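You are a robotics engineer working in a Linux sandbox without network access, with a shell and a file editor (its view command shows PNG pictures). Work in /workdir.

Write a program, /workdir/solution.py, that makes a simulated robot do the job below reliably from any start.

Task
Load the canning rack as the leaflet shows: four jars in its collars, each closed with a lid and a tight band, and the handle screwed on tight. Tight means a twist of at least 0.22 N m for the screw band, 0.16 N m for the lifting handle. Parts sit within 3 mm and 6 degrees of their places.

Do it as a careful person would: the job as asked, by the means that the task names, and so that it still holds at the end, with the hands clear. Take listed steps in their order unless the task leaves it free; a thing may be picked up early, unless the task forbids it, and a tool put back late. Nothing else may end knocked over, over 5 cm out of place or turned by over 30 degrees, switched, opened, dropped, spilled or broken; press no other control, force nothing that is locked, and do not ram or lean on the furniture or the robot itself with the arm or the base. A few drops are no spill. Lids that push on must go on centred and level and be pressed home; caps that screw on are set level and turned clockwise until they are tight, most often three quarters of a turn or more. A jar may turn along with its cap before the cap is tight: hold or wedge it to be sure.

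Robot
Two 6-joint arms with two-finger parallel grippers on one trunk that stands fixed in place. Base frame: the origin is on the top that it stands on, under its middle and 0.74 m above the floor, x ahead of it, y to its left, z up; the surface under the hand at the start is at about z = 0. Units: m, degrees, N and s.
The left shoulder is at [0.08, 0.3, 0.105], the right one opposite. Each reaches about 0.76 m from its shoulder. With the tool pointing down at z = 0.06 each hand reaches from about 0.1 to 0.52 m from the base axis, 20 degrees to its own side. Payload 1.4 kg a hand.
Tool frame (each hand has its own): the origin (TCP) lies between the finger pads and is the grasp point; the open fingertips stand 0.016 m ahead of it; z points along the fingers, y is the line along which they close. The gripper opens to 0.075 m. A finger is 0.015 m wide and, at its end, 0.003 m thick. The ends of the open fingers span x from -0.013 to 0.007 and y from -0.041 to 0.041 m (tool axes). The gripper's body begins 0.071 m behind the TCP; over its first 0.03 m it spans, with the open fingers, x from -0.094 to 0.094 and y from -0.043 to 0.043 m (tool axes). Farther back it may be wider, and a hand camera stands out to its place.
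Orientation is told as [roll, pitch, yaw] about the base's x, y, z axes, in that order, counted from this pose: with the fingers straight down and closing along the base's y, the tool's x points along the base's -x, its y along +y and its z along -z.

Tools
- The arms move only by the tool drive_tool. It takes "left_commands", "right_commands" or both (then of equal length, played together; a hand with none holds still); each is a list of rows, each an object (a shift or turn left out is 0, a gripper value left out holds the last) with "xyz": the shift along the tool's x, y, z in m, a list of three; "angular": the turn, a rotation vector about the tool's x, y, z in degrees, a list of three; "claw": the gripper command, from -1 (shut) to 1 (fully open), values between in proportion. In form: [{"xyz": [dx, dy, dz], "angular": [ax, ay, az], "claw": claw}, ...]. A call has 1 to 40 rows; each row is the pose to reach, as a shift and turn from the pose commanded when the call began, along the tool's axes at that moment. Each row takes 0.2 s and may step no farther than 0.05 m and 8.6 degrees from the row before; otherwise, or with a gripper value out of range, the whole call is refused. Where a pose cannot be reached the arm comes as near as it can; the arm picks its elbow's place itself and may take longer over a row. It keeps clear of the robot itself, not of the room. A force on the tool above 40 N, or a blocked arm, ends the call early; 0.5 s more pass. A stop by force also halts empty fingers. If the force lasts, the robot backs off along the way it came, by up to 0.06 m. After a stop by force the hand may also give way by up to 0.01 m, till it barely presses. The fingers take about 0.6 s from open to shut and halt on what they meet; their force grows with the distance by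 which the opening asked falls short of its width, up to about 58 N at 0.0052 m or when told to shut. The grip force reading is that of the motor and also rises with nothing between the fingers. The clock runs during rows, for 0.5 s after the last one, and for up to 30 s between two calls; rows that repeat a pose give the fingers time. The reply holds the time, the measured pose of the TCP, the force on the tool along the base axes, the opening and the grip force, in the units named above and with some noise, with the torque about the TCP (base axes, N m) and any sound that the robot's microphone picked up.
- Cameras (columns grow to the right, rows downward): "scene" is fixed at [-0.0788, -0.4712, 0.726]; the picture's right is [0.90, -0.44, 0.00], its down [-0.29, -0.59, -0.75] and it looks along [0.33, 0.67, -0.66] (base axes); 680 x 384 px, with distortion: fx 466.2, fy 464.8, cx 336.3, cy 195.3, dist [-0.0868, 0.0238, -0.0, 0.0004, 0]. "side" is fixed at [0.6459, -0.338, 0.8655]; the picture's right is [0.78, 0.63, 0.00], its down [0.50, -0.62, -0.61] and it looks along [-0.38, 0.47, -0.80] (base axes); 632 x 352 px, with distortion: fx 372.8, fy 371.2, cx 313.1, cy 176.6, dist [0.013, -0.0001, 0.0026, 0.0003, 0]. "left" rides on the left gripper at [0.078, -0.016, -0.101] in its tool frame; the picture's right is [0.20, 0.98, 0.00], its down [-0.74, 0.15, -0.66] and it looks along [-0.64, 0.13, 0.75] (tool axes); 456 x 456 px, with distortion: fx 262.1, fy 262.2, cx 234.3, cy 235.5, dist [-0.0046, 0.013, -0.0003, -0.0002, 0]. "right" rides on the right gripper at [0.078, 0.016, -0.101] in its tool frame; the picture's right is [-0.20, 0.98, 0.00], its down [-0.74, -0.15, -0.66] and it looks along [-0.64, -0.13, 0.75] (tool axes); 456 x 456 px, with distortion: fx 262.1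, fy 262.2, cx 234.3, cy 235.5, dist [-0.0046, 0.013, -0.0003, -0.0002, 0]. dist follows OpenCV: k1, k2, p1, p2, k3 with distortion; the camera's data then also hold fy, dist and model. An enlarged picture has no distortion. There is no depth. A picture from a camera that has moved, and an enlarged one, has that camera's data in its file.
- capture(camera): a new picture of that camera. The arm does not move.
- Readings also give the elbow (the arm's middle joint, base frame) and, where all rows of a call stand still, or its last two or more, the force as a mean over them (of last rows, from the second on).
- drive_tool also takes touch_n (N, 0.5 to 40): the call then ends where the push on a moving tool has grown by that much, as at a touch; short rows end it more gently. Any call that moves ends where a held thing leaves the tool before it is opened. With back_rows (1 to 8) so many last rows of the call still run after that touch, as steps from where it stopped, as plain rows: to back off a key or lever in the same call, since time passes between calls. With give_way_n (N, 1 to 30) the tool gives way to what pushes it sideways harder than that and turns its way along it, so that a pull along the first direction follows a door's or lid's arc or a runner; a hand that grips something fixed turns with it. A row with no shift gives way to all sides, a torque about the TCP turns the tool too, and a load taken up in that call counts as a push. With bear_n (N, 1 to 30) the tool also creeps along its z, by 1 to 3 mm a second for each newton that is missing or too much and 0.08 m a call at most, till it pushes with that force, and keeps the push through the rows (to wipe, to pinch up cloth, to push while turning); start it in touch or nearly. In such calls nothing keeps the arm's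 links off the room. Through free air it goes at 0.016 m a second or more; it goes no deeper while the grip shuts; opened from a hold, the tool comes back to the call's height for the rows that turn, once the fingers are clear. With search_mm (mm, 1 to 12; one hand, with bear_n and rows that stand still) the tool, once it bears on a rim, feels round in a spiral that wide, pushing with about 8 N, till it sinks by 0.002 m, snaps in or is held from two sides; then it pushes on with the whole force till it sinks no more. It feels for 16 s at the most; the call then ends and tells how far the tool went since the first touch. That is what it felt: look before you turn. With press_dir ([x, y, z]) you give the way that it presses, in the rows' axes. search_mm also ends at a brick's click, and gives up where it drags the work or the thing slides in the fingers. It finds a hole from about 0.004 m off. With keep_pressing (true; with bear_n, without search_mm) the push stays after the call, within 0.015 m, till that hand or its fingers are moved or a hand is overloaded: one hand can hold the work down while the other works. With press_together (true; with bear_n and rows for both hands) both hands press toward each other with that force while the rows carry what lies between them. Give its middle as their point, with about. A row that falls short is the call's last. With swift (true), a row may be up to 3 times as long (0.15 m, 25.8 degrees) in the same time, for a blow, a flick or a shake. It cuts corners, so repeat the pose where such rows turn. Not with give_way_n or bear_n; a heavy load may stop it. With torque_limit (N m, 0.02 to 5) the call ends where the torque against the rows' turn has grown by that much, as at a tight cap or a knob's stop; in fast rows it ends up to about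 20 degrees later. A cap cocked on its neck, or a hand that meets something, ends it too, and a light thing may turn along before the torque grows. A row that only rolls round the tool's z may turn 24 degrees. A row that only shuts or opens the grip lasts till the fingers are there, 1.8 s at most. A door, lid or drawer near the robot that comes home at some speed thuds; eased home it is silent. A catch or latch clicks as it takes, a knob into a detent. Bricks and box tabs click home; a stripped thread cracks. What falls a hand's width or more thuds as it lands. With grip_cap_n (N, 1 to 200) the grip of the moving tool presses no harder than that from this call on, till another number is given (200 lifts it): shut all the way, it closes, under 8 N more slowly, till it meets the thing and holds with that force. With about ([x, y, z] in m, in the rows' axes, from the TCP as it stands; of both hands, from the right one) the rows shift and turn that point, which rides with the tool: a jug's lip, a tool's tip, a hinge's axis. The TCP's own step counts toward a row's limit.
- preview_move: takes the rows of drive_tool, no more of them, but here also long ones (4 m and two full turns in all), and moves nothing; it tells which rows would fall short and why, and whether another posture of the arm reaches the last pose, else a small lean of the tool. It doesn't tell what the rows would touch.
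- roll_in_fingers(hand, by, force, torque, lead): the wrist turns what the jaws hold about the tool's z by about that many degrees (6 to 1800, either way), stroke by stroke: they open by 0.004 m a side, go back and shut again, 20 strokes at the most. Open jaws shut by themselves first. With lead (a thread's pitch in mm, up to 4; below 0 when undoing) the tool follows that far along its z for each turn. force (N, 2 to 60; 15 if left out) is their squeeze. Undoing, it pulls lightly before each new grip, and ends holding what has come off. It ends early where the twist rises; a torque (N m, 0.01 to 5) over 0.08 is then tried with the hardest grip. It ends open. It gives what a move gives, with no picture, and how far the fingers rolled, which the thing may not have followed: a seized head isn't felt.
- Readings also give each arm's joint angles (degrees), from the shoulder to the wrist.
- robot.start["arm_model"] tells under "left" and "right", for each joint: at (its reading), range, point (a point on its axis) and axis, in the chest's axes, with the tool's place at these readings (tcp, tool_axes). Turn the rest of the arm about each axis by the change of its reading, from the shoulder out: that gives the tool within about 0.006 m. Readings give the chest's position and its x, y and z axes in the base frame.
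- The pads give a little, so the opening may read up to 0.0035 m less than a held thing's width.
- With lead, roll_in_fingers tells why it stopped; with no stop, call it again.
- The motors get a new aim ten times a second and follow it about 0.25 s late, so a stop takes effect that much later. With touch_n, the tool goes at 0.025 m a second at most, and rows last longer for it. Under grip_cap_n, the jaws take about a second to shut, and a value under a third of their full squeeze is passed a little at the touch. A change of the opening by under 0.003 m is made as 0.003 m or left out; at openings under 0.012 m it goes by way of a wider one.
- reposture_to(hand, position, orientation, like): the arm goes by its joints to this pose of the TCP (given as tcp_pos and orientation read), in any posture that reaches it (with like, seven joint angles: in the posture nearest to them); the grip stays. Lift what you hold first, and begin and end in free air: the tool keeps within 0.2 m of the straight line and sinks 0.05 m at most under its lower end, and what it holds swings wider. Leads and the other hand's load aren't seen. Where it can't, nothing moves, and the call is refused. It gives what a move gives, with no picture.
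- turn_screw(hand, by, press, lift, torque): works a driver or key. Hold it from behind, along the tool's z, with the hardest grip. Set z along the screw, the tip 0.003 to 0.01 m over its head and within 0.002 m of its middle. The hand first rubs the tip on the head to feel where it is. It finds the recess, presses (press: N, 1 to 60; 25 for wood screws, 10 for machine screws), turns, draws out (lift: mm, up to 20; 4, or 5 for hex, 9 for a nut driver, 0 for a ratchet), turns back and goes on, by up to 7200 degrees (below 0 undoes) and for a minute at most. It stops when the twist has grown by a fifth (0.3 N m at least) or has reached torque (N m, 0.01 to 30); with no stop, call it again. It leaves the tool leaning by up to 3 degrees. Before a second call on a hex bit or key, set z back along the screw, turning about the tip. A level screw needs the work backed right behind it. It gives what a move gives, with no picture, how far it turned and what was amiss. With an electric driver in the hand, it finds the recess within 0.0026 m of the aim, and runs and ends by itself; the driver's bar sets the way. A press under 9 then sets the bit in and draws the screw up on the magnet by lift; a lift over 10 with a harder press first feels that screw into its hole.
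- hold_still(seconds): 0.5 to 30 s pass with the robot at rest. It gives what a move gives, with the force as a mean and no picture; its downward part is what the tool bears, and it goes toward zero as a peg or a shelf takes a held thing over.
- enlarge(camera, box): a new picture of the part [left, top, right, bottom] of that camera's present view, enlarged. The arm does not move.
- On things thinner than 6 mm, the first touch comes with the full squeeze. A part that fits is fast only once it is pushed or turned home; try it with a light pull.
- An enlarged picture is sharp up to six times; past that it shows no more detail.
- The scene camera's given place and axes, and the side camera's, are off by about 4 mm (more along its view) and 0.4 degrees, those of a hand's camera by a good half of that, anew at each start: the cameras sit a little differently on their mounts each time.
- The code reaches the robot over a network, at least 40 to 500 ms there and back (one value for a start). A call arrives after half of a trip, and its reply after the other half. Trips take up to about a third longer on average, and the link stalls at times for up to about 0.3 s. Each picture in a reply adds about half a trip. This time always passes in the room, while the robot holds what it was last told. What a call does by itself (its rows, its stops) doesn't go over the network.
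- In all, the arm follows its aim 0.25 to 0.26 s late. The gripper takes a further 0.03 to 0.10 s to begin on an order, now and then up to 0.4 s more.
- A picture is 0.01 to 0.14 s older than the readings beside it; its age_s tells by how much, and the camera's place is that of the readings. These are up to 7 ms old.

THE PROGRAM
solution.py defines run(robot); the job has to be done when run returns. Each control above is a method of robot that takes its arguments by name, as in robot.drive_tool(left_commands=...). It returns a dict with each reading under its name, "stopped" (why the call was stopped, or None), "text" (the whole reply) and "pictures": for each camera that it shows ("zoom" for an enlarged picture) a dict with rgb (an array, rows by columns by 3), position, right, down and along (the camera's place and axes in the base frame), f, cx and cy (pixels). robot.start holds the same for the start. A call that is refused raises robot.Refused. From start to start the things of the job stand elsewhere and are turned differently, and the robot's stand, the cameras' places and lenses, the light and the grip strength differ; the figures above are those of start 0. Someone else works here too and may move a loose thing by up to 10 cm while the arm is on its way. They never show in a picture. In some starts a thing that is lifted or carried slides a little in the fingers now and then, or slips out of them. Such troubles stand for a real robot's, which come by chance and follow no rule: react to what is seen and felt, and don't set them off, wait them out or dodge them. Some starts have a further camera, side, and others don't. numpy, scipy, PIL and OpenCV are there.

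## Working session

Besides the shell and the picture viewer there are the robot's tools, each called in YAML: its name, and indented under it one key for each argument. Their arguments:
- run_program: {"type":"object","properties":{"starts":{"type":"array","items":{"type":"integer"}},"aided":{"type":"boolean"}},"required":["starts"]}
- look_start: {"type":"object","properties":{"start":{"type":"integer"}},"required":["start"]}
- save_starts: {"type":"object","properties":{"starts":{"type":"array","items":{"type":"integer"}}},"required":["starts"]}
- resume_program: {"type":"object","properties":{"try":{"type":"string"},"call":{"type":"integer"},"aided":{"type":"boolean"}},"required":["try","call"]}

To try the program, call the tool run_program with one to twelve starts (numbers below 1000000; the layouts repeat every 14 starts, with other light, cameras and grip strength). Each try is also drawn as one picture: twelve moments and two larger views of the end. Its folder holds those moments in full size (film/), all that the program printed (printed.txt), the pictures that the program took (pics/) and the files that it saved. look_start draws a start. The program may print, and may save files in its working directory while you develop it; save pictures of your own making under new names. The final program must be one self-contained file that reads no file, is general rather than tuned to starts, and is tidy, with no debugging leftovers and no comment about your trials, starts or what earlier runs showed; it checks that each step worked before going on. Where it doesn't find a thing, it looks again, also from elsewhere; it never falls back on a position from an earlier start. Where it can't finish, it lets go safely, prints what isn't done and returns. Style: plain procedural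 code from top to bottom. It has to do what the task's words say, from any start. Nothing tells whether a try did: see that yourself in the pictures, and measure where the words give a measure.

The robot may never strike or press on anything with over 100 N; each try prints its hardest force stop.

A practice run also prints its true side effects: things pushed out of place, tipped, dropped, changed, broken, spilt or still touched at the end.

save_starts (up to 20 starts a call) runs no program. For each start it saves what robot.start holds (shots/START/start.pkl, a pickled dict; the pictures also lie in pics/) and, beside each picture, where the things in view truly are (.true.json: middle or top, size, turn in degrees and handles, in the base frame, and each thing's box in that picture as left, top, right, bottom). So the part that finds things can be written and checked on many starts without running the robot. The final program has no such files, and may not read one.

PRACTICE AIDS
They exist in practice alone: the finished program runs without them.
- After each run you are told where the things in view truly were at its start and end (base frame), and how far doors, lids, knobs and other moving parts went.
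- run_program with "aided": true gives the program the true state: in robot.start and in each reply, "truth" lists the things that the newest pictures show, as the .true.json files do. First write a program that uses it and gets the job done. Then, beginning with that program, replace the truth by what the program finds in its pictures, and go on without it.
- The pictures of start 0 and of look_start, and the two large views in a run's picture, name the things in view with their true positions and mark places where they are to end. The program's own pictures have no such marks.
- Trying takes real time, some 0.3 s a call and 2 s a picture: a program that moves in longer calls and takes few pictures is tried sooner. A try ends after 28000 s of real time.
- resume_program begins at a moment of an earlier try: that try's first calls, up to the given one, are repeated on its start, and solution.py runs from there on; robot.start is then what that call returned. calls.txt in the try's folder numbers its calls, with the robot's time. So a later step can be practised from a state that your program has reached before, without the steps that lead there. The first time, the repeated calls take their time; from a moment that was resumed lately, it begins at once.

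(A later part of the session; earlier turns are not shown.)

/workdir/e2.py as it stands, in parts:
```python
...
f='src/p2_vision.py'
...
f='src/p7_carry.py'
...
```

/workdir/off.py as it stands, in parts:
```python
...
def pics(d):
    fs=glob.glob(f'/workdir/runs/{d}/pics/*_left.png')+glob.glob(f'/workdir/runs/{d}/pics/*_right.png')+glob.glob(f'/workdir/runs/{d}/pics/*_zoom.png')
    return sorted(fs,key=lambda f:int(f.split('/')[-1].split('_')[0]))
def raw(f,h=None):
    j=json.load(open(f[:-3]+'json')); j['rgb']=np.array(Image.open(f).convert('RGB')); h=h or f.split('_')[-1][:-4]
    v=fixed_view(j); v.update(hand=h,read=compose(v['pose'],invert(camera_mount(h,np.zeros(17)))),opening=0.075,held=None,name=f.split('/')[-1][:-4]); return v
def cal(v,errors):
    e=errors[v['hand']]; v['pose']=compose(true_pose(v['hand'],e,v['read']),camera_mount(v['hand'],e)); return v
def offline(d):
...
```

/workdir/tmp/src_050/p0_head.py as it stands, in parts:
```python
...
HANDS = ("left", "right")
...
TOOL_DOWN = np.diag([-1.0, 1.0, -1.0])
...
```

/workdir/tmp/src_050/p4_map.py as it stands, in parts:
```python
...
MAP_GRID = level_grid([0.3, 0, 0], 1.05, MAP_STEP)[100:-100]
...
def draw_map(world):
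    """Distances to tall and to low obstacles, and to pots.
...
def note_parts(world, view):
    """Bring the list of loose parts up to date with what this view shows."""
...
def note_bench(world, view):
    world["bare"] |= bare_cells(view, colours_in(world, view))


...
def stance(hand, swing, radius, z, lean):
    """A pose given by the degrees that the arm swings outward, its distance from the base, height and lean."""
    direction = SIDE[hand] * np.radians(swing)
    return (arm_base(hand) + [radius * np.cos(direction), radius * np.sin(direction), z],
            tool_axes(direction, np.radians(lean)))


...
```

```bash
cd /workdir && cat src/p7_carry.py src/p6_survey.py
```

```text
# ---------------------------------------------------------------- choosing grips

LEANS = np.radians([0, 10, -10, 20, 28, 36])
ROLLS = np.radians(np.arange(-112, 113, 16))
COSTLY = 12
DETOUR = {"jar": 2, "lid": 6, "band": 1.5, "handle": 3}  # the cost of setting a part down to grip it anew
# How high over its seat a part may be let go; how far aside and how high it may be seen afterwards.
DROP = {"jar": 0.012, "lid": 0.01, "band": 0.005}
PLAY = {"jar": (0.006, 0.004), "lid": (0.007, 0.006), "band": (0.008, 0.004)}
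UNDER = {"jar": "collar", "lid": "jar", "band": "lid"}


def tip_height(pose, opening):
    """The height of the lowest corner of the fingertips."""
    tips = np.concatenate([(FINGER_CORNERS[:4] + [0, opening / 2, 0]) * [1, side, 1] for side in (-1, 1)])
    return pose[0][2] + (tips @ pose[1][2]).min()


def grip_pose(part, axes):
    """The pose with these axes in which a part is gripped, drawn back as far as what lies under it demands."""
    grip = GRIPS[part["kind"]]
    position = part["place"] + part["axis"] * grip["height"] - axes[:, 2] * grip["ahead"]
    floor = part.get("floor", part["place"][2] if part["place"][2] < 0.005 else 0)
    if part["kind"] == "handle":  # the fingers' slanted edges need room on the shaft
        position += part["axis"] * 0.009 * np.sign(part["axis"] @ axes[:, 0])
    return position + axes[:, 2] * max(floor - tip_height((position, axes), grip["opening"]), 0) / axes[2, 2], axes


def held_by(pose, part, grip=None):
    """The part in the frame of a tool at this pose, whose axes are kept as those that hold it level."""
    return {**moved_part(invert(pose), part), "level": pose[1], "grip": grip or part["kind"]}


def way_up(arm, pose, kind):
    """The highest pose straight above this one that the arm reaches, and the pose to hover at."""
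    height = max(HOVER[kind], pose[0][2] + 0.04)
    above = [(at_height(pose[0], z), pose[1]) for z in np.linspace(height, pose[0][2] + 0.035, 7)]
    back = 0.5 * (height - pose[0][2]) * pose[1][:, 2] * [1, 1, 0] / pose[1][2, 2]
    return (next((each for each in above if reaches(arm, each, 0.04)), None),
            within_reach(arm, (at_height(pose[0] + back, height), pose[1])))


def pose_cost(world, arm, obstacles, pose, held):
    """How crowded and how strained the way down to a pose is, with open fingers and with the part in them."""
    room = joint_room(joints_for(arm, pose))
    above, hover = way_up(arm, pose, held["kind"]) if room > 0.05 else (None, None)
    if above is None:
        return np.inf
    opening = GRIPS[held["kind"]]["opening"]
    balls = tool_balls(arm, opening, held)
    way = joint_path([joints_for(arm, each) for each in (pose, above, hover)], np.radians(12))
    costs = [crowding(world, obstacles, arm_balls(arm, q, balls)) for q in way[1:]]
    costs.append(crowding(world, obstacles, arm_balls(arm, way[0], hand_balls(arm["hand"], opening))))
    failures = sum(np.linalg.norm(pose[0] - other[0]) < 0.02 and np.linalg.norm(turn_between(pose[1], other[1])) < 0.5
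                   for other in world["failed"])
    strain = max(1 - room / 0.2, 0) + 0.1 * abs(way[0][5]) + 5 * apart(above[0], hover[0])
    return max(costs) + strain + 2 * failures ** 2


def best_pose(world, arm, held, middle):
    """The least cost of having the held part level with its middle at a point, and the pose for that."""
    obstacles = obstacles_for(world, arm, middle, parked=True)
    yaw = bearing(arm["hand"], middle)[0] - np.arctan2(-held["level"][0, 1], held["level"][1, 1])
    rolled = [turn(UP * (yaw + roll)) @ held["level"] for roll in ROLLS]
    poses = [(middle - axes @ middle_of(held), axes) for axes in rolled]
    return min(((pose_cost(world, arm, obstacles, pose, held), pose) for pose in poses), key=lambda choice: choice[0])


def grip_choices(world, part):
    """For each arm and lean: the arm, the cost of holding an upright part where it is, and the pose."""
    return [(arm, *best_pose(world, arm, held_by(grip_pose(part, tool_axes(0, lean)), part), part["place"]))
            for arm in world["arms"].values() for lean in LEANS]


def next_errand(world, kind, parts, slots):
    """The part to fetch next, the arm and pose to grip it with, and its slot; no slot means: bring it nearer."""
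    sources = [grip_choices(world, part) for part in parts]
    targets = [grip_choices(world, upright(kind, slot_foot(world, slot, kind))) for slot in slots]
    leaning = np.tile((LEANS / np.radians(20)) ** 2 + 0.3 * (LEANS != 0), 2)
    errands = {}
    for i, source in enumerate(sources):
        lifting = leaning + [cost for _, cost, _ in source]
        for j, target in enumerate(targets):
            direct = lifting + leaning + [cost for _, cost, _ in target]
            detour = lifting.min() + min(leaning + [cost for _, cost, _ in target]) + DETOUR[kind]
            best = direct.argmin() if direct.min() <= detour else lifting.argmin()
            errands[i, j] = (min(direct.min(), detour, 1000), lifting[best] - leaning[best], leaning[best],
                             (parts[i], source[best][0], source[best][2], slots[j] if direct.min() <= detour else None))
    pairs = zip(*linear_sum_assignment([[errands[i, j][0] for j in range(len(slots))] for i in range(len(parts))]))
    _, lifting, _, errand = min((errands[pair] for pair in pairs), key=lambda each: each[1] - 0.5 * each[2])
    if lifting > COSTLY:
        forget(world, errand[0])
        raise RuntimeError(f"no {kind} can be gripped without knocking something")
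    return errand


def free_spot(world, arms, kind):
    """The roomiest place on the bench that these arms reach well."""
    room = np.minimum.reduce([world["to_low"], world["to_tall"] - 0.05, world["to_pot"] - 0.07])
    for x, y, radius, top in obstacles_for(world, arms[0])[0]:
        room = np.minimum(room, np.hypot(MAP_GRID[..., 0] - x, MAP_GRID[..., 1] - y) - radius - min(top, 0.1) / 3)
    room = np.minimum(room, 0.09 if kind == "handle" else 0.065)
    for arm in arms:
        distance = np.linalg.norm(MAP_GRID - arm_base(arm["hand"]), axis=2)
        room -= np.maximum(0.12 - MAP_GRID[..., 0], 0)
        room -= 0.4 * np.maximum(distance - 0.41, 0) + 0.02 * np.abs(distance - 0.3) + (distance > 0.5)
    return MAP_GRID[np.unravel_index(room.argmax(), room.shape)]


# ---------------------------------------------------------------- picking up and setting down

def raised(pose, by):
    return pose[0] + UP * by, pose[1]


def holds(arm, grip=None):
    """Whether the fingers stand as far apart as the held part is wide."""
    return abs(reading(arm, "gripper_width") - GRIPS[grip or arm["held"]["grip"]]["width"]) < 0.0045


def rise(arm, kind):
    """Go straight up and on to the hovering height. Returns why it stopped, or None."""
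    now = tcp_pose(arm)
    above, hover = way_up(arm, now, kind)
    steps = [] if above is None else [(position, now[1]) for position in np.linspace(now[0], above[0], 4)[1:]]
    return follow(arm, [joints_for(arm, pose) for pose in steps + [hover]], 0.018)


def look_round(world, arm):
    view = look(arm)
    note_bench(world, view)
    note_parts(world, view)
    draw_map(world)
    return view


def recount_slots(world, arm, kind):
    """Look over the whole rack for parts of this kind that have come to sit in open slots."""
    view = find_rack_again(world, arm)
    for slot in open_slots(world, kind):
        seen = fit_resting(view, upright(kind, set_down_place(world, slot, kind)))
        if seen["score"] > LEAST_SCORE[kind] and has_colour(view, colours_in(world, view), kind, seen["place"]):
            world["load"][slot] = kind


def let_slip(world, arm):
    """The part has left the fingers: open them and see where it went."""
    kind, arm["held"] = arm["held"]["kind"].split()[-1], None
    print(f"A {kind} slipped from the fingers.")
    world["lost"].add(kind)
    set_fingers(arm, OPENING)
    here = at_height(tcp_pose(arm)[0], 0)
    travel(world, arm, within_reach(arm, looking_pose(arm, here, 0.17, np.radians(15))))
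    look_round(world, arm)
    if kind in UNDER and over_rack(world, here, 0.05):
        recount_slots(world, arm, kind)


def seen_again(world, arm, part):
    """A loose part as a new look from here has it, or None if it is no longer in its place."""
    forget(world, part)
    view = look_round(world, arm)
    seen = next((other for other in world["parts"] if clashes(part, other)), None) or fit_resting(view, part)
    same = seen["kind"] in (part["kind"], TURNED.get(part["kind"])) and apart(seen["place"], part["place"]) < 0.012
    return seen if same and seen["score"] > 0.28 else None


def pose_and_clearance(part, axes):
    """The pose that grips a part, and how far above that the fingertips are clear of the part."""
    pose = grip_pose(part, axes)
    top = part["place"][2] + HEIGHT.get(part["kind"], 0.012)
    return pose, top + 0.011 - tip_height(pose, GRIPS[part["kind"]]["opening"])


def close_on(arm, part, axes):
    """Go down from above to a part, correcting the pose by a close look, and grip it. Returns whether it is held."""
    kind, grip = part["kind"], GRIPS[part["kind"]]
    pose, clear = pose_and_clearance(part, axes)
    above, hover = way_up(arm, pose, kind)
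    if slide(arm, above or hover, claw=claw_for(grip["opening"])) or slide(arm, raised(pose, clear)):
        return False
    view = look_at(arm, middle_of(part) + UP * 0.7 * HEIGHT.get(kind, 0.012), 0.07 if kind == "handle" else 0.045)
    seen = fit_closely(view, part)
    pose, clear = pose_and_clearance(seen, turn(UP * np.cross(part["axis"], seen["axis"])[2]) @ axes)
    to_bench = tip_height(pose, grip["opening"]) < 0.0045
    if seen["score"] < max(0.25 * in_sight(view, seen), 0.17) or settle(arm, raised(pose, clear)) > 0.005:
        return False
    left = creep(arm, pose, -UP, 0.003 * to_bench)
    if left < 0.005:
        settle(arm, raised(pose, (left + 0.0005) * to_bench), 0.0012, 2)
        set_fingers(arm, 0, grip_cap_n=grip["force"])
        if holds(arm, kind):
            arm["held"] = held_by(pose, seen)
        else:
            set_fingers(arm, grip["opening"])
    return arm["held"] is not None


def pick_up(world, arm, part, pose):
    """Grip a loose part and lift it. Returns whether it is in the hand."""
    kind, held, planned = part["kind"], held_by(pose, part), part["axis"]
    travel(world, arm, way_up(arm, pose, kind)[1], OPENING)
    if not over_rack(world, part["place"]):
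        part = seen_again(world, arm, part)
    world["failed"].append(pose)
    if part is None or pose_cost(world, arm, obstacles_for(world, arm, middle_of(part)), pose, held) > 2 * COSTLY:
        return False
    gripped = close_on(arm, part, turn(UP * np.cross(planned, part["axis"])[2]) @ pose[1])
    forget(world, part)
    rise(arm, kind)
    if not gripped:
        look_round(world, arm)
    elif holds(arm):
        world["failed"].pop()
    else:
        let_slip(world, arm)
    return arm["held"] is not None


def measure_held(arm):
    """See where exactly the held part sits in the fingers. Returns whether it is still held level."""
    pose = tcp_pose(arm)
    part = moved_part(pose, arm["held"])
    if part["kind"] == "handle":
        view = {**look_at(arm, middle_of(part), 0.055), "held": None}
        knob = fit_knob(view, part, pose[1].T[:2])
        seen = fit_socket(view, knob if knob["score"] > 0.12 else part, pose[1].T[:2])
    else:
        view = {**look_at(arm, part["place"] + 0.6 * UP * HEIGHT[part["kind"]], 0.045), "held": None}
        seen = fit_held(view, part, pose[1][:, 1])
    if seen["score"] > 0.25:
        arm["held"] = moved_part(invert(pose), seen)
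    tilt = np.cross(arm["held"]["level"] @ arm["held"]["axis"], UP)
    if part["kind"] == "handle" or np.linalg.norm(tilt) < np.radians(3):
        return True
    arm["held"]["level"] = turn(tilt) @ arm["held"]["level"]
    return False


def lower(arm, pose, clear, close=0.005):
    """Come to rest that far above a pose, then go down till it touches. Returns the height left."""
    if slide(arm, raised(pose, clear), 0.015) or settle(arm, raised(pose, clear), 0.0005) > 0.005:
        return np.inf
    return creep(arm, pose, -UP, 0.003, close)


def feel_home(arm, pose):
    """Feel round for the opening with a held part that rests on a rim. Returns the height left."""
    drive(arm, [{}] * 3, bear_n=4, search_mm=4, press_dir=(-UP @ tcp_pose(arm)[1]).tolist())
    drive(arm, [{}] * 8, give_way_n=1)
    return tcp_pose(arm)[0][2] - pose[0][2]


def let_go(arm):
    """Open the fingers and go up. Returns the part as it was left."""
    part = moved_part(tcp_pose(arm), arm["held"])
    arm["held"] = None
    set_fingers(arm, min(GRIPS[part["grip"]]["width"] + 0.016, OPENING))
    rise(arm, part["kind"])
    return part


def set_aside(world, arm, taker):
    """Set the held part down on a free spot of the bench where the arm taker reaches it."""
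    held = arm["held"]
    slope = (held["level"] @ held["axis"])[2]
    height = slope * LENGTH.get(held["kind"], 0) / 2 + RADIUS.get(held["kind"], 0.009) * np.sqrt(max(1 - slope ** 2, 0))
    cost, pose = best_pose(world, arm, held, at_height(free_spot(world, [arm, taker], held["kind"]), height))
    if cost > COSTLY:
        cost, pose = best_pose(world, arm, held, at_height(free_spot(world, [arm], held["kind"]), height))
    above, hover = way_up(arm, pose, held["kind"])
    if travel(world, arm, hover):
        return let_slip(world, arm)
    if (slide(arm, above or hover) or lower(arm, pose, 0.02, 0.012) > 0.02) and holds(arm):
        world["failed"].append(pose)
        rise(arm, held["kind"])
        raise RuntimeError(f"the {held['kind']} could not be set down")
    if not holds(arm):
        return let_slip(world, arm)
    part = let_go(arm)
    part = part if part["kind"] == "handle" else upright(part["kind"], at_height(part["place"], 0))
    world["parts"].append({**part, "merit": 0})
    look_round(world, arm)


def open_slots(world, kind):
    return [slot for slot, top in enumerate(world["load"]) if top == UNDER[kind]]


def set_down_place(world, slot, kind):
    return slot_foot(world, slot, kind) + UP * THREAD_TRAVEL * (kind == "band")


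def look_into_slot(world, arm, slot, hover):
    """What is topmost in the slot, seen from beside it so that the held part hides none of it; or None."""
    sides = [within_reach(arm, (hover[0] + side * 0.06 * hover[1][:, 1] - 0.012 * hover[1][:, 0] * [1, 1, 0], hover[1]))
             for side in (-1, 1)]
    obstacles, balls = obstacles_for(world, arm, parked=True), tool_balls(arm)
    pose = min(sides, key=lambda side: crowding(world, obstacles, arm_balls(arm, joints_for(arm, side), balls))
               - 4 * apart(side[0], world["rack"][0]) - 30 * abs((side[0] - hover[0]) @ hover[1][:, 1]))
    if travel(world, arm, pose):
        return None
    track_rack(world, look(arm))
    top = upright(world["load"][slot], slot_foot(world, slot, world["load"][slot]))
    view = look_at(arm, top["place"] + UP * HEIGHT[top["kind"]], 0.045)
    seen = fit_resting(view, top)
    return seen if seen["score"] > np.clip(0.4 * in_sight(view, top), 0.15, 0.28) else None


def put_in_slot(world, arm, slot):
    """Put the held part into its place in the rack. Returns whether it is seen to sit there."""
    kind, under = arm["held"]["kind"], world["load"][slot]
    seat = set_down_place(world, slot, kind)[2]
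    for _ in range(5):
        cost, pose = best_pose(world, arm, arm["held"], set_down_place(world, slot, kind))
        if cost > COSTLY or not holds(arm) or world["load"][slot] != under:
            break
        above, hover = way_up(arm, pose, kind)
        below = look_into_slot(world, arm, slot, hover)
        if not holds(arm):
            break
        if below is None:
            world["failed"].append(pose)
            recount_slots(world, arm, kind)
            continue
        if slide(arm, hover) or not measure_held(arm):
            continue
        pose = at_height(below["place"], seat) - pose[1] @ arm["held"]["place"], pose[1]
        slide(arm, above)
        left = lower(arm, pose, SEAT[under] + HEIGHT[under] + 0.008 - seat, DROP[kind])
        if kind != "lid" and DROP[kind] <= left < 0.025 and holds(arm):
            left = feel_home(arm, pose)
        if left < DROP[kind] and holds(arm):
            let_go(arm)
            return sits_in_slot(world, arm, slot, upright(kind, at_height(below["place"], seat)))
        world["failed"].append(pose)
        rise(arm, kind)
    if holds(arm):
        set_aside(world, arm, nearer_arm(world, world["rack"][0]))
    else:
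        let_slip(world, arm)
    return False


def sits_in_slot(world, arm, slot, part):
    """Check a part that was just let go. One that sits askew is listed as loose, to be taken again."""
    kind = part["kind"]
    view = look_at(arm, part["place"] + UP * HEIGHT[kind], 0.06)
    places = level_grid(part["place"], 0.015, 0.001).reshape(-1, 3)
    seen = fit_part(view, upright(kind, places[outline_score(view, kind, places, UP, 4).argmax()]), depth=kind != "jar")
    if seen["score"] < 0.25 or not has_colour(view, colours_in(world, view), kind, seen["place"]):
        look_round(world, arm)
        recount_slots(world, arm, kind)
    elif apart(seen["place"], part["place"]) > PLAY[kind][0] or seen["place"][2] > part["place"][2] + PLAY[kind][1]:
        world["parts"].append({**seen, "merit": 2, "floor": (SEAT["jar"] + HEIGHT["jar"] + 0.001) * (kind != "jar")})
    else:
        world["load"][slot] = kind
    return world["load"][slot] == kind


def nearer_arm(world, point):
    return min(world["arms"].values(), key=lambda arm: bearing(arm["hand"], point)[1])


def stand_up(world, jar):
    """Grip a fallen jar with the fingers slanting toward its foot, and set it down on that foot."""
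    arm = nearer_arm(world, jar["place"])
    lean = np.radians(np.clip(140 * (bearing(arm["hand"], jar["place"])[1] - 0.37), 0, 35))
    travel(world, arm, within_reach(arm, looking_pose(arm, middle_of(jar), 0.14, lean)), OPENING)
    forget(world, jar)
    look_round(world, arm)
    choices = []
    for jar, arm, slant in product([part for part in world["parts"] if part["kind"] == "fallen jar"],
                                   world["arms"].values(), (46, 38, 30, 24, -14, -22, -30, -38)):
        toward = -np.sign(slant) * jar["axis"]
        pose = grip_pose(jar, tool_axes(np.arctan2(toward[1], toward[0]), np.radians(slant)))
        lean = np.clip(slant - 90 * np.sign(slant), -42, 52)
        cost = pose_cost(world, arm, obstacles_for(world, arm, middle_of(jar), True), pose, held_by(pose, jar))
        choices.append((cost + (90 - abs(slant - lean)) / 8, jar, arm, pose, lean))
    if choices:
        cost, jar, arm, pose, lean = min(choices, key=lambda choice: choice[0])
        if cost > COSTLY:
            raise RuntimeError("a fallen jar is out of reach")
        if pick_up(world, arm, jar, pose):
            arm["held"].update(kind="jar", level=tool_axes(0, np.radians(lean)))
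            set_aside(world, arm, nearer_arm(world, world["rack"][0]))


def fill_slot(world, kind):
    """Fetch one part of this kind and put it into the rack, or at least nearer to it."""
    slots = open_slots(world, kind)
    parts = loose_parts(world, kind, len(slots))
    if not parts:
        raise RuntimeError(f"no further {kind} was found")
    fallen = [part for part in parts if part["kind"] == "fallen jar"]
    if fallen:
        return stand_up(world, fallen[0])
    part, arm, pose, slot = next_errand(world, kind, parts, slots)
    if not pick_up(world, arm, part, pose):
        return
    if arm["held"]["kind"] != kind:
        turn_over(world, arm)
    elif slot is None:
        set_aside(world, arm, nearer_arm(world, world["rack"][0]))
    else:
        put_in_slot(world, arm, slot)


# ---------------------------------------------------------------- surveying the bench

def look_from(world, arm, pose):
    travel(world, arm, pose, OPENING)
    view = look(arm)
    world["views"].append(view)
    if world["calibrated"]:
        note_bench(world, view)
        note_parts(world, view)
    else:
        world["chroma"][arm["hand"]] = bench_chroma([each for each in world["views"] if each["hand"] == arm["hand"]])
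        note_bench(world, view)
    draw_map(world)


def survey(world, arm, inner, outer):
    """Look from near the arm's base and from farther out, at these swings; outward only where there is room."""
    stances = [(swing, [(0.15, 0.16, 5)]) for swing in inner]
    stances += [(swing, [(0.33 + min(swing + 45, 0) / 700, 0.17, 10), (0.28, 0.2, 20), (0.22, 0.22, 30)])
                for swing in outer]
    for swing, choices in stances:
        poses = [stance(arm["hand"], swing, *choice) for choice in choices]
        poses = [pose for pose in poses if swing <= 0 or over_bench(world, arm, pose)]
        if poses:
            look_from(world, arm, poses[0])


def first_sight_of_rack(world):
    for view in world["views"]:
        seen = sight_rack(view, on_level(view, [[view["lens"][0, 2], view["lens"][1, 2] / 2]], 0)[0], 0.2)
        if seen:
            yield levelled(seen)


def get_bearings(world):
    """Find the rack, calibrate both arms on it, and map the bench and the loose parts."""
    for shift in (0, 12, -12):
        for arm in world["arms"].values():
            survey(world, arm, [], [shift, shift - 35, shift - 60])
            survey(world, arm, np.add([-75, -38, 0, 25, 50, 75, 100], shift), [])
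        seen = list(first_sight_of_rack(world))
        if seen:
            world["rack"] = seen[-1]
            if calibrate(world):
                break
    else:
        raise RuntimeError("the rack was not found")
    world["calibrated"] = True
    world["bare"][:] = False
    for view in world["views"]:
        hand, errors = view["hand"], world["arms"][view["hand"]]["errors"]
        view["pose"] = compose(true_pose(hand, errors, view["read"]), camera_mount(hand, errors))
        note_bench(world, view)
    for view in world["views"]:
        note_parts(world, view)
    draw_map(world)
    touches = []
    for hand, arm in world["arms"].items():
        survey(world, arm, [], [30, 60, 90])
        touch = feel_bench(world, arm)
        touches += [(hand, touch)] if touch else []
    adopt_errors(world, touches)


def loose_parts(world, kind, count):
    """The likeliest loose parts of a kind, that many at most; the bench is searched again if there are none.

    Each search goes on where the last one ended, so that the same false sighting cannot keep cutting it short.
    """
    rounds = list(product((15, 0, 8), HANDS))
    for attempt in range(len(rounds) + 1):
        parts = [part for part in world["parts"] if part["kind"].endswith(kind)]
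        if parts or attempt == len(rounds):
            return sorted(parts, key=lambda part: -part["merit"])[:count]
        shift, hand = rounds[world["searches"] % len(rounds)]
        world["searches"] += 1
        world["lost"].add(kind)
        inner, outer = np.add([90, 55, 20, -15, -50, -85], shift), np.add([-65, -35, -5, 25, 55, 80], shift)
        survey(world, world["arms"][hand], inner, outer)


# ---------------------------------------------------------------- keeping track of the rack

def rack_score(world, view, shifts, twists, slack):
    """How well the view bears out the tops in the four collars, with the rack shifted and twisted."""
    total = 0
    for slot, top in enumerate(world["load"]):
        arm = slot_foot(world, slot, top) - world["rack"][0]
        places = world["rack"][0] + shifts + arm + np.multiply.outer(twists, np.cross(UP, arm))
        total = total + outline_score(view, top, places, UP, slack) / 4
    return total


def track_rack(world, view):
    """Follow a small move of the rack. Returns whether it was seen."""
    def score(values, slack):
        return rack_score(world, view, values * [0.0015, 0.0015, 0], values[:, 2] * 0.015, slack)

    values, best = climb(score, 3, 2.0)
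    if best > 0.2:
        world["rack"] = world["rack"][0] + values * [0.0015, 0.0015, 0], turn(UP * values[2] * 0.015) @ world["rack"][1]
    return best > 0.2


def track_stud(world, view):
    """Find the rack's middle exactly, from the holes round the stud. Returns whether they were seen."""
    place, axes = world["rack"]
    pixels = find_holes(view, place, 0.04)
    if len(pixels) < 4:
        return False
    offsets = ((on_level(view, pixels, PLATE_TOP) - place) @ axes)[:, :2] % HOLE_PITCH - HOLE_PITCH / 2
    agreeing = max((np.linalg.norm(offsets - offset, axis=1) < 0.0015 for offset in offsets), key=sum)
    if agreeing.sum() >= 4:
        world["rack"] = place + axes[:, :2] @ offsets[agreeing].mean(0), axes
    return agreeing.sum() >= 4


def seek_rack(world, view):
    """Search the view widely for the rack with its load. Returns whether it was found."""
    step = 0.002
    grid = level_grid(world["rack"][0], 0.2, step)
    layers = {}
    for top in set(world["load"]):
        strips = [outline_score(view, top, strip + UP * SEAT[top], UP, 2.0) for strip in np.array_split(grid, 67)]
        layers[top] = np.concatenate(strips)
    choices = []
    for twist in np.radians(np.arange(-44, 45, 2)):
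        axes = turn(UP * twist) @ world["rack"][1]
        scores = np.sort([ndimage.shift(layers[top], -place[:2] / step, order=1)
                          for top, place in zip(world["load"], collar_places((np.zeros(3), axes)))], 0)
        best = np.unravel_index(scores.sum(0).argmax(), grid.shape[:2])
        choices.append((scores.sum(0)[best], scores[1][best], grid[best], axes))
    _, third_best, place, axes = max(choices, key=lambda choice: choice[0])
    if third_best < 0.25:
        return False
    world["rack"] = place, axes
    track_rack(world, view)
    return True


def find_rack_again(world, arm):
    """Look for the rack from above, and from round about where it last stood. Returns the view that has it."""
    direction = bearing(arm["hand"], world["rack"][0])[0]
    for offset in np.r_[np.zeros((1, 3)), circle(0.07, 6)] @ turn(UP * direction).T:
        point = world["rack"][0] + offset
        lean = np.radians(np.clip(140 * (bearing(arm["hand"], point)[1] - 0.22), 15, 45))
        height = 0.19 if world["handle_on"] or (arm["held"] and arm["held"]["kind"] == "handle") else 0.17
        travel(world, arm, within_reach(arm, looking_pose(arm, point, height, lean, 0, np.radians(15))))
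        view = look(arm)
        if seek_rack(world, view):
            return view
    raise RuntimeError("the rack was lost from sight")
```

```bash
cd /workdir && cat src/p7b_pass.py src/p3_motion.py; head -20 src/p9_run.py; cat off.py; nproc
```

```text
# ---------------------------------------------------------------- passing a part from hand to hand

def righted(part):
    """A part that may be upside down, told by its own foot and axis."""
    if part["kind"] not in UPTURNED:
        return part
    kind = UPTURNED[part["kind"]]
    return {**part, "kind": kind, "place": part["place"] + part["axis"] * HEIGHT[kind], "axis": -part["axis"]}


def end_of(part):
    """The name of the grip that holds a part by its upper end."""
    return "knob" if part["kind"] == "handle" else part["kind"]


def end_grip(part, toward):
    """The pose whose fingers lie along a part's axis and hold its upper end, with the camera on the side toward."""
    grip = GRIPS[end_of(part)]
    y = unit(np.cross(-part["axis"], toward))
    axes = np.stack([np.cross(y, -part["axis"]), y, -part["axis"]], 1)
    return part["place"] + part["axis"] * grip["height"] - axes @ [-0.003, 0, min(grip["ahead"], 0.007)], axes


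def end_grips(held):
    """The other hand's grips on a held part's upper end that keep clear of the holding hand, in that hand's frame."""
    giving, taking = (np.concatenate([hand_balls(hand, GRIPS[grip]["opening"]) for hand in HANDS])
                      for grip in (held["grip"], end_of(held)))
    toward, spins = (-UP, [0, 35, -35, 70, -70]) if held["kind"] == "handle" else ([0, 1, 0], [0, 180])
    grips = [end_grip(held, end_grip(held, toward)[1] @ turn(UP * spin)[:, 0]) for spin in np.radians(spins)]
    return [grip for grip in grips if ball_gap(giving, moved_balls(grip, taking)) > 0.008]


def backed(pose, by):
    return pose[0] - by * pose[1][:, 2], pose[1]


def meeting(world, giver, taker):
    """The two hands' poses for passing a part, where both arms have the most room."""
    held = righted(giver["held"])
    grips, balls = end_grips(held), hand_balls(taker["hand"], GRIPS[end_of(held)]["opening"])
    choices = []
    places = product((0.22, 0.3, 0.38), (-0.07, 0, 0.07), (0.2, 0.26))
    attitudes = product((30, 55, 80, 105), (35, 55, 75, 95), range(60, 301, 30))
    for place, (heading, lean, twist), first in product(places, attitudes, grips[:1]):
        axes = tool_axes(-SIDE[taker["hand"]] * np.radians(heading), np.radians(lean)) @ turn(UP * np.radians(twist))
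        pose = compose((np.array(place), axes), invert(first))
        room = joint_room(joints_for(giver, pose))
        for grip in grips * bool(room > 0.1):
            choices.append((min(room, joint_room(joints_for(taker, compose(pose, grip)))), pose, compose(pose, grip)))
    obstacles = [obstacles_for(world, arm, parked=True) for arm in (giver, taker)]

    def cost(choice):
        joints = [joints_for(arm, backed(pose, by))
                  for by in (0, 0.06) for arm, pose in zip((giver, taker), choice[1:])]
        giving, taking = arm_balls(giver, joints[0], tool_balls(giver)), arm_balls(taker, joints[1], balls)
        links = min(ball_gap(giving[-9:], taking), ball_gap(giving, taking[-9:]))
        lowest = min(lowest_point(giving), lowest_point(taking))
        return (crowding(world, obstacles[0], giving) + crowding(world, obstacles[1], taking)
                + 100 * max(0.03 - links, 0) + 100 * max(0.1 - lowest, 0)
                + 10 * max(0.4 - min(map(joint_room, joints)), 0))

    best = min(sorted(choices, key=lambda choice: -choice[0])[:80], key=cost, default=None)
    if best is None or cost(best) > 6:
        raise RuntimeError(f"the hands have no room to pass the {held['kind']}")
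    return best[1:]


def hand_over(world, giver, taker):
    """Pass the held part to the other hand, which takes its upper end. Returns whether that hand has it."""
    poses, end = meeting(world, giver, taker), end_of(righted(giver["held"]))
    grip = GRIPS[end]
    travel(world, giver, poses[0])
    for _ in range(3):
        if not holds(giver):
            let_slip(world, giver)
            return False
        part = righted(moved_part(tcp_pose(giver), giver["held"]))
        pose = end_grip(part, poses[1][1][:, 0])
        go_to(world, taker, backed(pose, 0.07), grip["opening"])
        slide(taker, backed(pose, 0.042))
        view = look_at(taker, part["place"] + grip["height"] * part["axis"], 0.045)
        seen = fit_part(view, {**part, "kind": end}, pose[1].T[:2], depth=end != "knob", doubt=0.01)
        part = {**seen, "kind": part["kind"]} if seen["score"] > 0.25 else part
        pose = end_grip(part, pose[1][:, 0])
        settle(taker, backed(pose, 0.042))
        if creep(taker, pose, pose[1][:, 2], 0) < 0.006:
            settle(taker, pose, 0.001, 2)
            set_fingers(taker, 0, grip_cap_n=grip["force"])
        if holds(taker, end):
            set_fingers(giver, GRIPS[giver["held"]["grip"]]["opening"] + 0.01)
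            giver["held"], taker["held"] = None, {**held_by(pose, part, end), "level": TOOL_DOWN}
            slide(giver, backed(tcp_pose(giver), 0.06))
            return True
        set_fingers(taker, grip["opening"])
        slide(taker, backed(pose, 0.07))
    set_aside(world, giver, giver)
    return False


def turn_over(world, giver):
    """Pass a part that was picked up upside down to the other hand, which sets it down the right way up."""
    taker = other_arm(world, giver)
    if hand_over(world, giver, taker):
        set_aside(world, taker, nearer_arm(world, world["rack"][0]))

# ---------------------------------------------------------------- moving and looking

def make_arms(robot):
    """Each arm's state; the latest reply is shared between them."""
    reply = dict(robot.start)
    views = {hand: make_view(robot.start["pictures"][hand], None) for hand in HANDS}
    return {hand: {"robot": robot, "hand": hand, "errors": np.zeros(17), "reply": reply, "lens": view["lens"],
                   "pixels": np.array(view["rgb"].shape[1::-1]), "held": None} for hand, view in views.items()}


def reading(arm, name):
    return arm["reply"][arm["hand"] + "_" + name]


def tcp_pose(arm):
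    return true_pose(arm["hand"], arm["errors"], read_pose(arm["reply"], arm["hand"]))


def joints_now(arm):
    return inverse(arm["hand"], read_pose(arm["reply"], arm["hand"]))


def reaches(arm, pose, room=0.02):
    return joint_room(joints_for(arm, pose)) > room


def within_reach(arm, pose):
    """The pose, shifted toward the middle of the arm's range by as much as it needs."""
    direction, distance = bearing(arm["hand"], pose[0])
    step = 0.005 * np.sign(0.28 - distance) * np.array([np.cos(direction), np.sin(direction), 0])
    shifted = [(pose[0] + count * step, pose[1]) for count in range(int(abs(0.28 - distance) / 0.005) + 1)]
    return next((each for each in shifted if reaches(arm, each, 0.05)), shifted[-1])


def drive(arm, rows, **options):
    arm["reply"].update(arm["robot"].drive_tool(**{arm["hand"] + "_commands": rows}, **options))
    return arm["reply"]["stopped"]


def row_to(start, pose):
    """The drive_tool row that leads from one pose to another."""
    return {"xyz": ((pose[0] - start[0]) @ start[1]).tolist(),
            "angular": np.degrees(turn_between(start[1], pose[1]) @ start[1]).tolist()}


def joint_path(corners, step=np.radians(2)):
    path = [corners[0]]
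    for a, b in zip(corners, corners[1:]):
        path.extend(np.linspace(a, b, int(np.abs(b - a).max() / step) + 2)[1:])


def follow(arm, corners, stride=0.04, claw=None, **options):
    """Move through these joint angles, easing in and out. Returns why it stopped, or None."""
    path = joint_path([joints_now(arm)] + list(corners))
    poses = [forward(arm["hand"], q) for q in path]
    steps = [max(np.linalg.norm(b[0] - a[0]) / stride, np.linalg.norm(turn_between(a[1], b[1])) / np.radians(7.8))
             for a, b in zip(poses, poses[1:])]
    progress = np.r_[0, np.cumsum(steps)]
    ease = min(0.5, progress[-1] / 3)
    marks = np.r_[np.linspace(ease, progress[-1] - ease, int(progress[-1] - 2 * ease) + 2), progress[-1]]
    poses = [forward(arm["hand"], [np.interp(mark, progress, angle) for angle in path.T]) for mark in marks]
    start = forward(arm["hand"], path[0])
    while poses:
        batch, poses = poses[:40], poses[40:]
        rows = [row_to(start, pose) for pose in batch]
        stopped = drive(arm, rows if claw is None else [{**row, "claw": claw} for row in rows], **options)
        if stopped:
            return stopped
        start = batch[-1]
    return None


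def slide(arm, pose, stride=0.02, **options):
    """Move in a straight line to a pose near by. Returns why it stopped, or None."""
    start = tcp_pose(arm)
    spin = turn_between(start[1], pose[1])
    parts = np.linspace(0, 1, int(np.linalg.norm(pose[0] - start[0]) / 0.02) + 2)[1:]
    poses = [(start[0] + part * (pose[0] - start[0]), turn(part * spin) @ start[1]) for part in parts]
    return follow(arm, [joints_for(arm, each) for each in poses], stride, **options)


def settle(arm, pose, within=0.0007, tries=4):
    """Work the joints' friction out until the TCP rests at the pose or is stopped; returns the distance left."""
    aim, stopped = forward(arm["hand"], joints_for(arm, pose)), None
    for attempt in range(tries + 1):
        now = read_pose(arm["reply"], arm["hand"])
        gap, twist = np.linalg.norm(aim[0] - now[0]), np.linalg.norm(turn_between(now[1], aim[1]))
        if stopped or attempt == tries or (gap < within and twist < np.radians(0.6)):
            return gap
        if gap > 0.01 or twist > np.radians(4):
            stopped = slide(arm, pose)
        else:
            part = 1 if gap > 0.0025 else 0.7
            row = {name: [part * each for each in values] for name, values in row_to(now, aim).items()}
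            stopped = drive(arm, [row] * 2)


def creep(arm, pose, way, beyond, close=0.005):
    """Move gently in the direction way to a pose and that far beyond, or to a touch. Returns the distance left.

    The joints' friction can feel like a touch, so an early one is tried again, and more firmly unless it is close.
    """
    left, force = np.inf, 6
    for _ in range(4):
        stopped = slide(arm, (pose[0] + beyond * way, pose[1]), touch_n=force)
        before, left = left, (pose[0] - tcp_pose(arm)[0]) @ way
        if not stopped or left < 0.002 or (left < close and before - left < 0.0007):
            break
        force += 5 * bool(left >= close)
    return left


def claw_for(opening):
    return float(np.clip(2 * opening / OPENING - 1, -1, 1))


def set_fingers(arm, opening, **options):
    drive(arm, [{"claw": claw_for(opening)}] * 2, **options)


def camera_pose(arm):
    return compose(tcp_pose(arm), camera_mount(arm["hand"], arm["errors"]))


def look(arm, box=None):
    """A new view from the hand's camera, of the whole picture or of an enlarged box."""
    robot, hand = arm["robot"], arm["hand"]
    if box is None:
        picture = robot.capture(camera=hand)["pictures"][hand]
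    else:
        picture = robot.enlarge(camera=hand, box=[int(value) for value in box])["pictures"]["zoom"]
    return {**make_view(picture, camera_pose(arm)), "hand": hand, "read": read_pose(arm["reply"], hand),
            "opening": reading(arm, "gripper_width"), "held": arm["held"]}


def look_at(arm, point, half):
    """An enlarged view of what lies within half of a point."""
    whole = {"lens": arm["lens"], "dist": np.zeros(5), "pose": camera_pose(arm)}
    depth = (np.asarray(point) - whole["pose"][0]) @ whole["pose"][1][:, 2]
    size = np.clip(arm["lens"][0, 0] * half / depth, 40, 220)
    middle = np.clip(project(whole, point), size, arm["pixels"] - size)
    return look(arm, np.r_[middle - size, middle + size])


def looking_pose(arm, point, height, lean, twist=0.0, off=np.radians(20)):
    """The pose at this height from which the camera has the point that far off the fingers' direction."""
    axes = tool_axes(bearing(arm["hand"], point)[0], lean) @ turn(UP * twist)
    sight, camera = axes @ [-np.sin(off), 0, np.cos(off)], axes @ (CAMERA_PLACE * [1, 0, 1])
    return point - camera + sight * (height + camera[2] - point[2]) / sight[2], axes


# ---------------------------------------------------------------- the job

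def make_world(robot):
    nothing = np.zeros(MAP_GRID.shape[:2])
    return {"arms": make_arms(robot), "rack": None, "calibrated": False, "views": [], "chroma": {}, "parts": [],
            "bare": nothing > 0, "to_tall": nothing, "to_low": nothing, "to_pot": nothing, "walls": (-1, 1),
            "failed": [], "load": ["collar"] * 4, "handle_on": False, "tight": set(), "lost": set(), "searches": 0}


def left_to_do(world):
    """What is not done yet, in the leaflet's order."""
    jars = world["load"].count("collar")
    lids = jars + world["load"].count("jar")
    bands = len({0, 1, 2, 3} - world["tight"])
    return ["jar"] * jars + ["lid"] * lids + ["band"] * bands + ["handle"] * ("handle" not in world["tight"])


def take_next_step(world):
"""offline world from the pictures of a final-build run"""
import os
from lib import *
from PIL import Image
def pics(d):
    fs=glob.glob(f'/workdir/runs/{d}/pics/*_left.png')+glob.glob(f'/workdir/runs/{d}/pics/*_right.png')+glob.glob(f'/workdir/runs/{d}/pics/*_zoom.png')
    return sorted(fs,key=lambda f:int(f.split('/')[-1].split('_')[0]))
def raw(f,h=None):
    j=json.load(open(f[:-3]+'json')); j['rgb']=np.array(Image.open(f).convert('RGB')); h=h or f.split('_')[-1][:-4]
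    v=fixed_view(j); v.update(hand=h,read=compose(v['pose'],invert(camera_mount(h,np.zeros(17)))),opening=0.075,held=None,name=f.split('/')[-1][:-4]); return v
def cal(v,errors):
    e=errors[v['hand']]; v['pose']=compose(true_pose(v['hand'],e,v['read']),camera_mount(v['hand'],e)); return v
def offline(d):
    cache=f'/workdir/tmp/off_{d}.pkl'
    if os.path.exists(cache): return pickle.load(open(cache,'rb'))
    vs=[raw(f) for f in pics(d) if not f.endswith('zoom.png')][2:]
    S={h:[] for h in HANDS}; rack=None
    for v in vs[:20]:
        s=sight_rack(v,on_level(v,[[v['lens'][0,2],v['lens'][1,2]/2]],0)[0],0.2)
        if s: rack=levelled(s)
    for v in vs[20:30]:
        s=sight_rack(v,rack[0],0.2,rack,False)
        if s: rack=levelled(s); S[v['hand']].append((v['read'],compose(invert(v['pose']),s)))
    errors,rack,mis=fit_errors(S,rack)
    out={'errors':errors,'rack':rack,'mis':mis,'chroma':{h:bench_chroma([v for v in vs[:20] if v['hand']==h]) for h in HANDS},'n':{h:len(S[h]) for h in S}}
    pickle.dump(out,open(cache,'wb')); return out
2
```

```bash
cd /workdir && cat lib.py && cat > w1.py <<'E'
from off import *
import sys
def offworld(d,upto=60,load=None):
    o=offline(d)
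    fs=[f for f in pics(d) if not f.endswith('zoom.png')]
    vs=[cal(raw(f),o['errors']) for f in fs[2:upto]]
    nothing=np.zeros(MAP_GRID.shape[:2])
    reply={}
    arms={h:{'robot':None,'hand':h,'errors':o['errors'][h],'reply':reply,'held':None} for h in HANDS}
    for h in HANDS:
        p=stance(h,80,0.16,0.17,10); reply[h+'_tcp_pos']=p[0]; reply[h+'_orientation']=Rotation.from_matrix(p[1]@TOOL_DOWN.T).as_euler('xyz',degrees=True); reply[h+'_gripper_width']=0.075
    w={"arms":arms,"rack":o['rack'],"calibrated":True,"views":[],"chroma":o['chroma'],"parts":[],"bare":nothing>0,"to_tall":nothing,"to_low":nothing,"to_pot":nothing,"walls":(-1,1),"failed":[],"load":["collar"]*4,"handle_on":False,"tight":set(),"lost":set(),"searches":0}
    for v in vs: note_bench(w,v)
    for v in vs: note_parts(w,v)
    draw_map(w)
    return w,fs,o
if __name__=='__main__':
    for d in sys.argv[1:]:
        w,fs,o=offworld(d,38)
        print(d,o['mis'],o['n'],o['rack'][0],len(fs))
        for p in w['parts']: print(p['kind'],np.round(p['place'],3),round(p['merit'],2))
        pickle.dump(w,open(f'tmp/w_{d}.pkl','wb'))
E
(python w1.py 050_start74 > tmp/o74.txt 2>&1 &) ; python w1.py 050_start66; sleep 3; cat tmp/o74.txt; ls runs/050_start66/pics | tail -60 | tr '\n' ' '
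```

```text
import glob,pickle,json,sys
for f in sorted(glob.glob('/workdir/src/p*.py')): exec(open(f).read())
np.set_printoptions(suppress=True,linewidth=200,precision=3)
def bgr(v,s=1):
    im=np.ascontiguousarray(np.clip(v['rgb'],0,255).astype(np.uint8)[...,::-1])
    return cv2.resize(im,None,fx=s,fy=s,interpolation=cv2.INTER_CUBIC) if s!=1 else im
def draw(im,v,pts,col=(0,255,0),s=1,closed=False,t=1):
    u=(project(v,np.asarray(pts,float))+0.5)*s-0.5
    cv2.polylines(im,[np.round(u*16).astype(np.int32)],closed,col,t,cv2.LINE_AA,4)
def tile(ims,cols):
    h=max(i.shape[0] for i in ims); w=max(i.shape[1] for i in ims); rows=(len(ims)+cols-1)//cols
    out=np.zeros((rows*h,cols*w,3),np.uint8)
    for k,i in enumerate(ims): out[k//cols*h:k//cols*h+i.shape[0],k%cols*w:k%cols*w+i.shape[1]]=i
    return out
def label(im,s,p=(3,14),col=(0,255,255)): cv2.putText(im,s,p,0,0.45,col,1,cv2.LINE_AA); return im
def load(f):
    """survey data with calibrated poses and truth mapped into the calibrated frame"""
    D=pickle.load(open(f,'rb')); C=pickle.load(open('/workdir/tmp/cal.pkl','rb'))
    if f in C: D.update(C[f])
    else:
        t=D['rack_truth']; r=D['rack']; R=turn(UP*wrap(4*(np.arctan2(r[1][1,0],r[1][0,0])-np.radians(t['yaw'])))/4); D['T']=(r[0]-R@at_height(t['centre'],0),R)
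    R=D['T'][1]
    for v in D['views']+D['close']:
        h=v['hand']; e=D['errors'][h]; v['rgb']=v['rgb'].astype(np.float32); v['raw']=v['pose']; v.setdefault('held',None); v.setdefault('opening',0.075)
        v['pose']=compose(true_pose(h,e,v['read']),camera_mount(h,e))
        for x in v['truth']: x['c']=D['T'][0]+R@np.array(x['centre'])
        if 'aim' in v:
            c=[x for x in v['truth'] if x['name']==v['tag']]
            v['it']=min(c,key=lambda x:np.linalg.norm(np.array(x['centre'])-v['aim'])) if c else None
    return D
FILES=list(pickle.load(open('/workdir/tmp/cal.pkl','rb')))
def run_views(d,ck=None):
    """calibrated whole-picture hand views of a run"""
    from PIL import Image
    f=sorted(glob.glob(f'/workdir/runs/{d}/ckpt/*.pkl'),key=lambda f:int(f.split('/')[-1][:-4]))[0]
    w,D=pickle.load(open(f,'rb')); out=[]
    for f in sorted(glob.glob(f'/workdir/runs/{d}/pics/*_left.png')+glob.glob(f'/workdir/runs/{d}/pics/*_right.png'),key=lambda f:int(f.split('/')[-1].split('_')[0])):
        h=f.split('_')[-1][:-4]; j=json.load(open(f[:-3]+'json')); j['rgb']=np.array(Image.open(f).convert('RGB'))
        v=fixed_view(j); read=compose(v['pose'],invert(camera_mount(h,np.zeros(17)))); e=w['arms'][h]['errors']
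        v.update(pose=compose(true_pose(h,e,read),camera_mount(h,e)),hand=h,read=read,opening=0.075,held=None,name=d+':'+f.split('/')[-1][:-4]); out.append(v)
    return w,D,out
def fit_views(kind,dirs,held=None):
    out=[]
    for d in dirs:
        for f in sorted(glob.glob(f'/workdir/runs/{d}/views/*_fit.pkl')):
            v=pickle.load(open(f,'rb'))
            if v['part']['kind']!=kind: continue
            v.setdefault('held',None); v['rgb']=v['rgb'].astype(np.float32); v['name']=f.split('/')[3][4:]+':'+f.split('/')[-1][:4].lstrip('0')
            inhand=v['guess']['place'][2]>0.075
            if held is not None and inhand!=held: continue
            nm={'jar':'currant jelly jar','lid':'sealing lid','band':'screw band'}.get(kind)
            c=[t for t in v['truth'] if t['name']==nm]
            if c and v['T']:
                for t in c: t['c']=v['T'][0]+v['T'][1]@np.array(t['centre'])
                v['it']=min(c,key=lambda t:np.linalg.norm(t['c']-v['guess']['place']-UP*HEIGHT[kind]/2))
            out.append(v)
    return out
def show(v,p,size=420,col=(0,255,0),im=None,txt=None):
    s=size/v['rgb'].shape[0]
    if im is None: im=cv2.resize(bgr(v),None,fx=s,fy=s,interpolation=cv2.INTER_CUBIC)
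    if p is not None:
        pts,_=outline(p['kind'],p['place'],p['axis'],v['pose'][0])
        for u in (project(v,pts)+0.5)*s-0.5: cv2.circle(im,tuple(int(x*16) for x in u),20,col,-1,cv2.LINE_AA,4)
    return label(im,txt if txt is not None else f"{v.get('name','')} {p.get('score',0) if p else 0:.2f}")
R36=['030_start3','030_start5','036_start6','036_start7','036_start9','036_start11']
def fixed_view(picture):
    axes = np.stack([picture["right"], picture["down"], picture["along"]], 1)
    return make_view(picture, (np.array(picture["position"], float), Rotation.from_matrix(axes).as_matrix()))
050_start66 0.7183932143647638 {'left': 5, 'right': 1} [ 0.248 -0.208  0.   ] 87
lid [0.29  0.015 0.024] 0.84
lid [0.322 0.093 0.024] 0.77
band [ 0.436 -0.307 -0.   ] 0.83
jar [ 0.449 -0.109  0.   ] 0.46
jar [0.169 0.043 0.   ] 0.69
band [ 0.079 -0.123  0.   ] 0.77
band [ 0.141 -0.552  0.   ] 0.77
lid [ 0.302 -0.566  0.024] 0.79
lid [ 0.293 -0.649  0.024] 0.7
handle [ 0.236 -0.736  0.009] 0.47
jar [ 0.312 -0.463  0.   ] 0.66
band [ 0.524 -0.586  0.   ] 0.59
jar [ 0.218 -0.772  0.   ] 0.64
050_start74 0.6244941503196698 {'left': 2, 'right': 5} [0.316 0.232 0.   ] 72
band [0.552 0.052 0.   ] 0.33
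band [ 0.674  0.017 -0.   ] 0.24
jar [0.116 0.169 0.   ] 0.64
band [ 0.057  0.468 -0.   ] 0.85
jar [ 0.387 -0.161  0.   ] 0.71
band [ 0.539 -0.082  0.   ] 0.56
band [0.196 0.045 0.   ] 0.82
lid [ 0.262 -0.08   0.024] 0.75
handle [ 0.132 -0.128  0.009] 0.68
lid [ 0.227 -0.155  0.024] 0.76
lid [0.28  0.372 0.024] 0.72
band [0.408 0.471 0.   ] 0.73
lid [0.289 0.457 0.024] 0.6
jar [ 0.072 -0.062  0.   ] 0.6
jar [0.135 0.333 0.   ] 0.63
367_right.json 367_right.png 369_right.json 369_right.png 372_right.json 372_right.png 374_right.json 374_right.png 376_right.json 376_right.png 378_right.json 378_right.png 380_right.json 380_right.png 382_right.json 382_right.png 384_right.json 384_right.png 386_right.json 386_right.png 388_right.json 388_right.png 391_right.json 391_right.png 394_left.json 394_left.png 396_left.json 396_left.png 398_left.json 398_left.png 400_left.json 400_left.png 402_left.json 402_left.png 404_left.json 404_left.png 407_right.json 407_right.png 409_right.json 409_right.png 412_right.json 412_right.png 414_right.json 414_right.png 416_right.json 416_right.png 418_right.json 418_right.png 420_right.json 420_right.png 422_right.json 422_right.png 424_right.json 424_right.png 426_right.json 426_right.png 428_right.json 428_right.png 430_right.json 430_right.png 
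```

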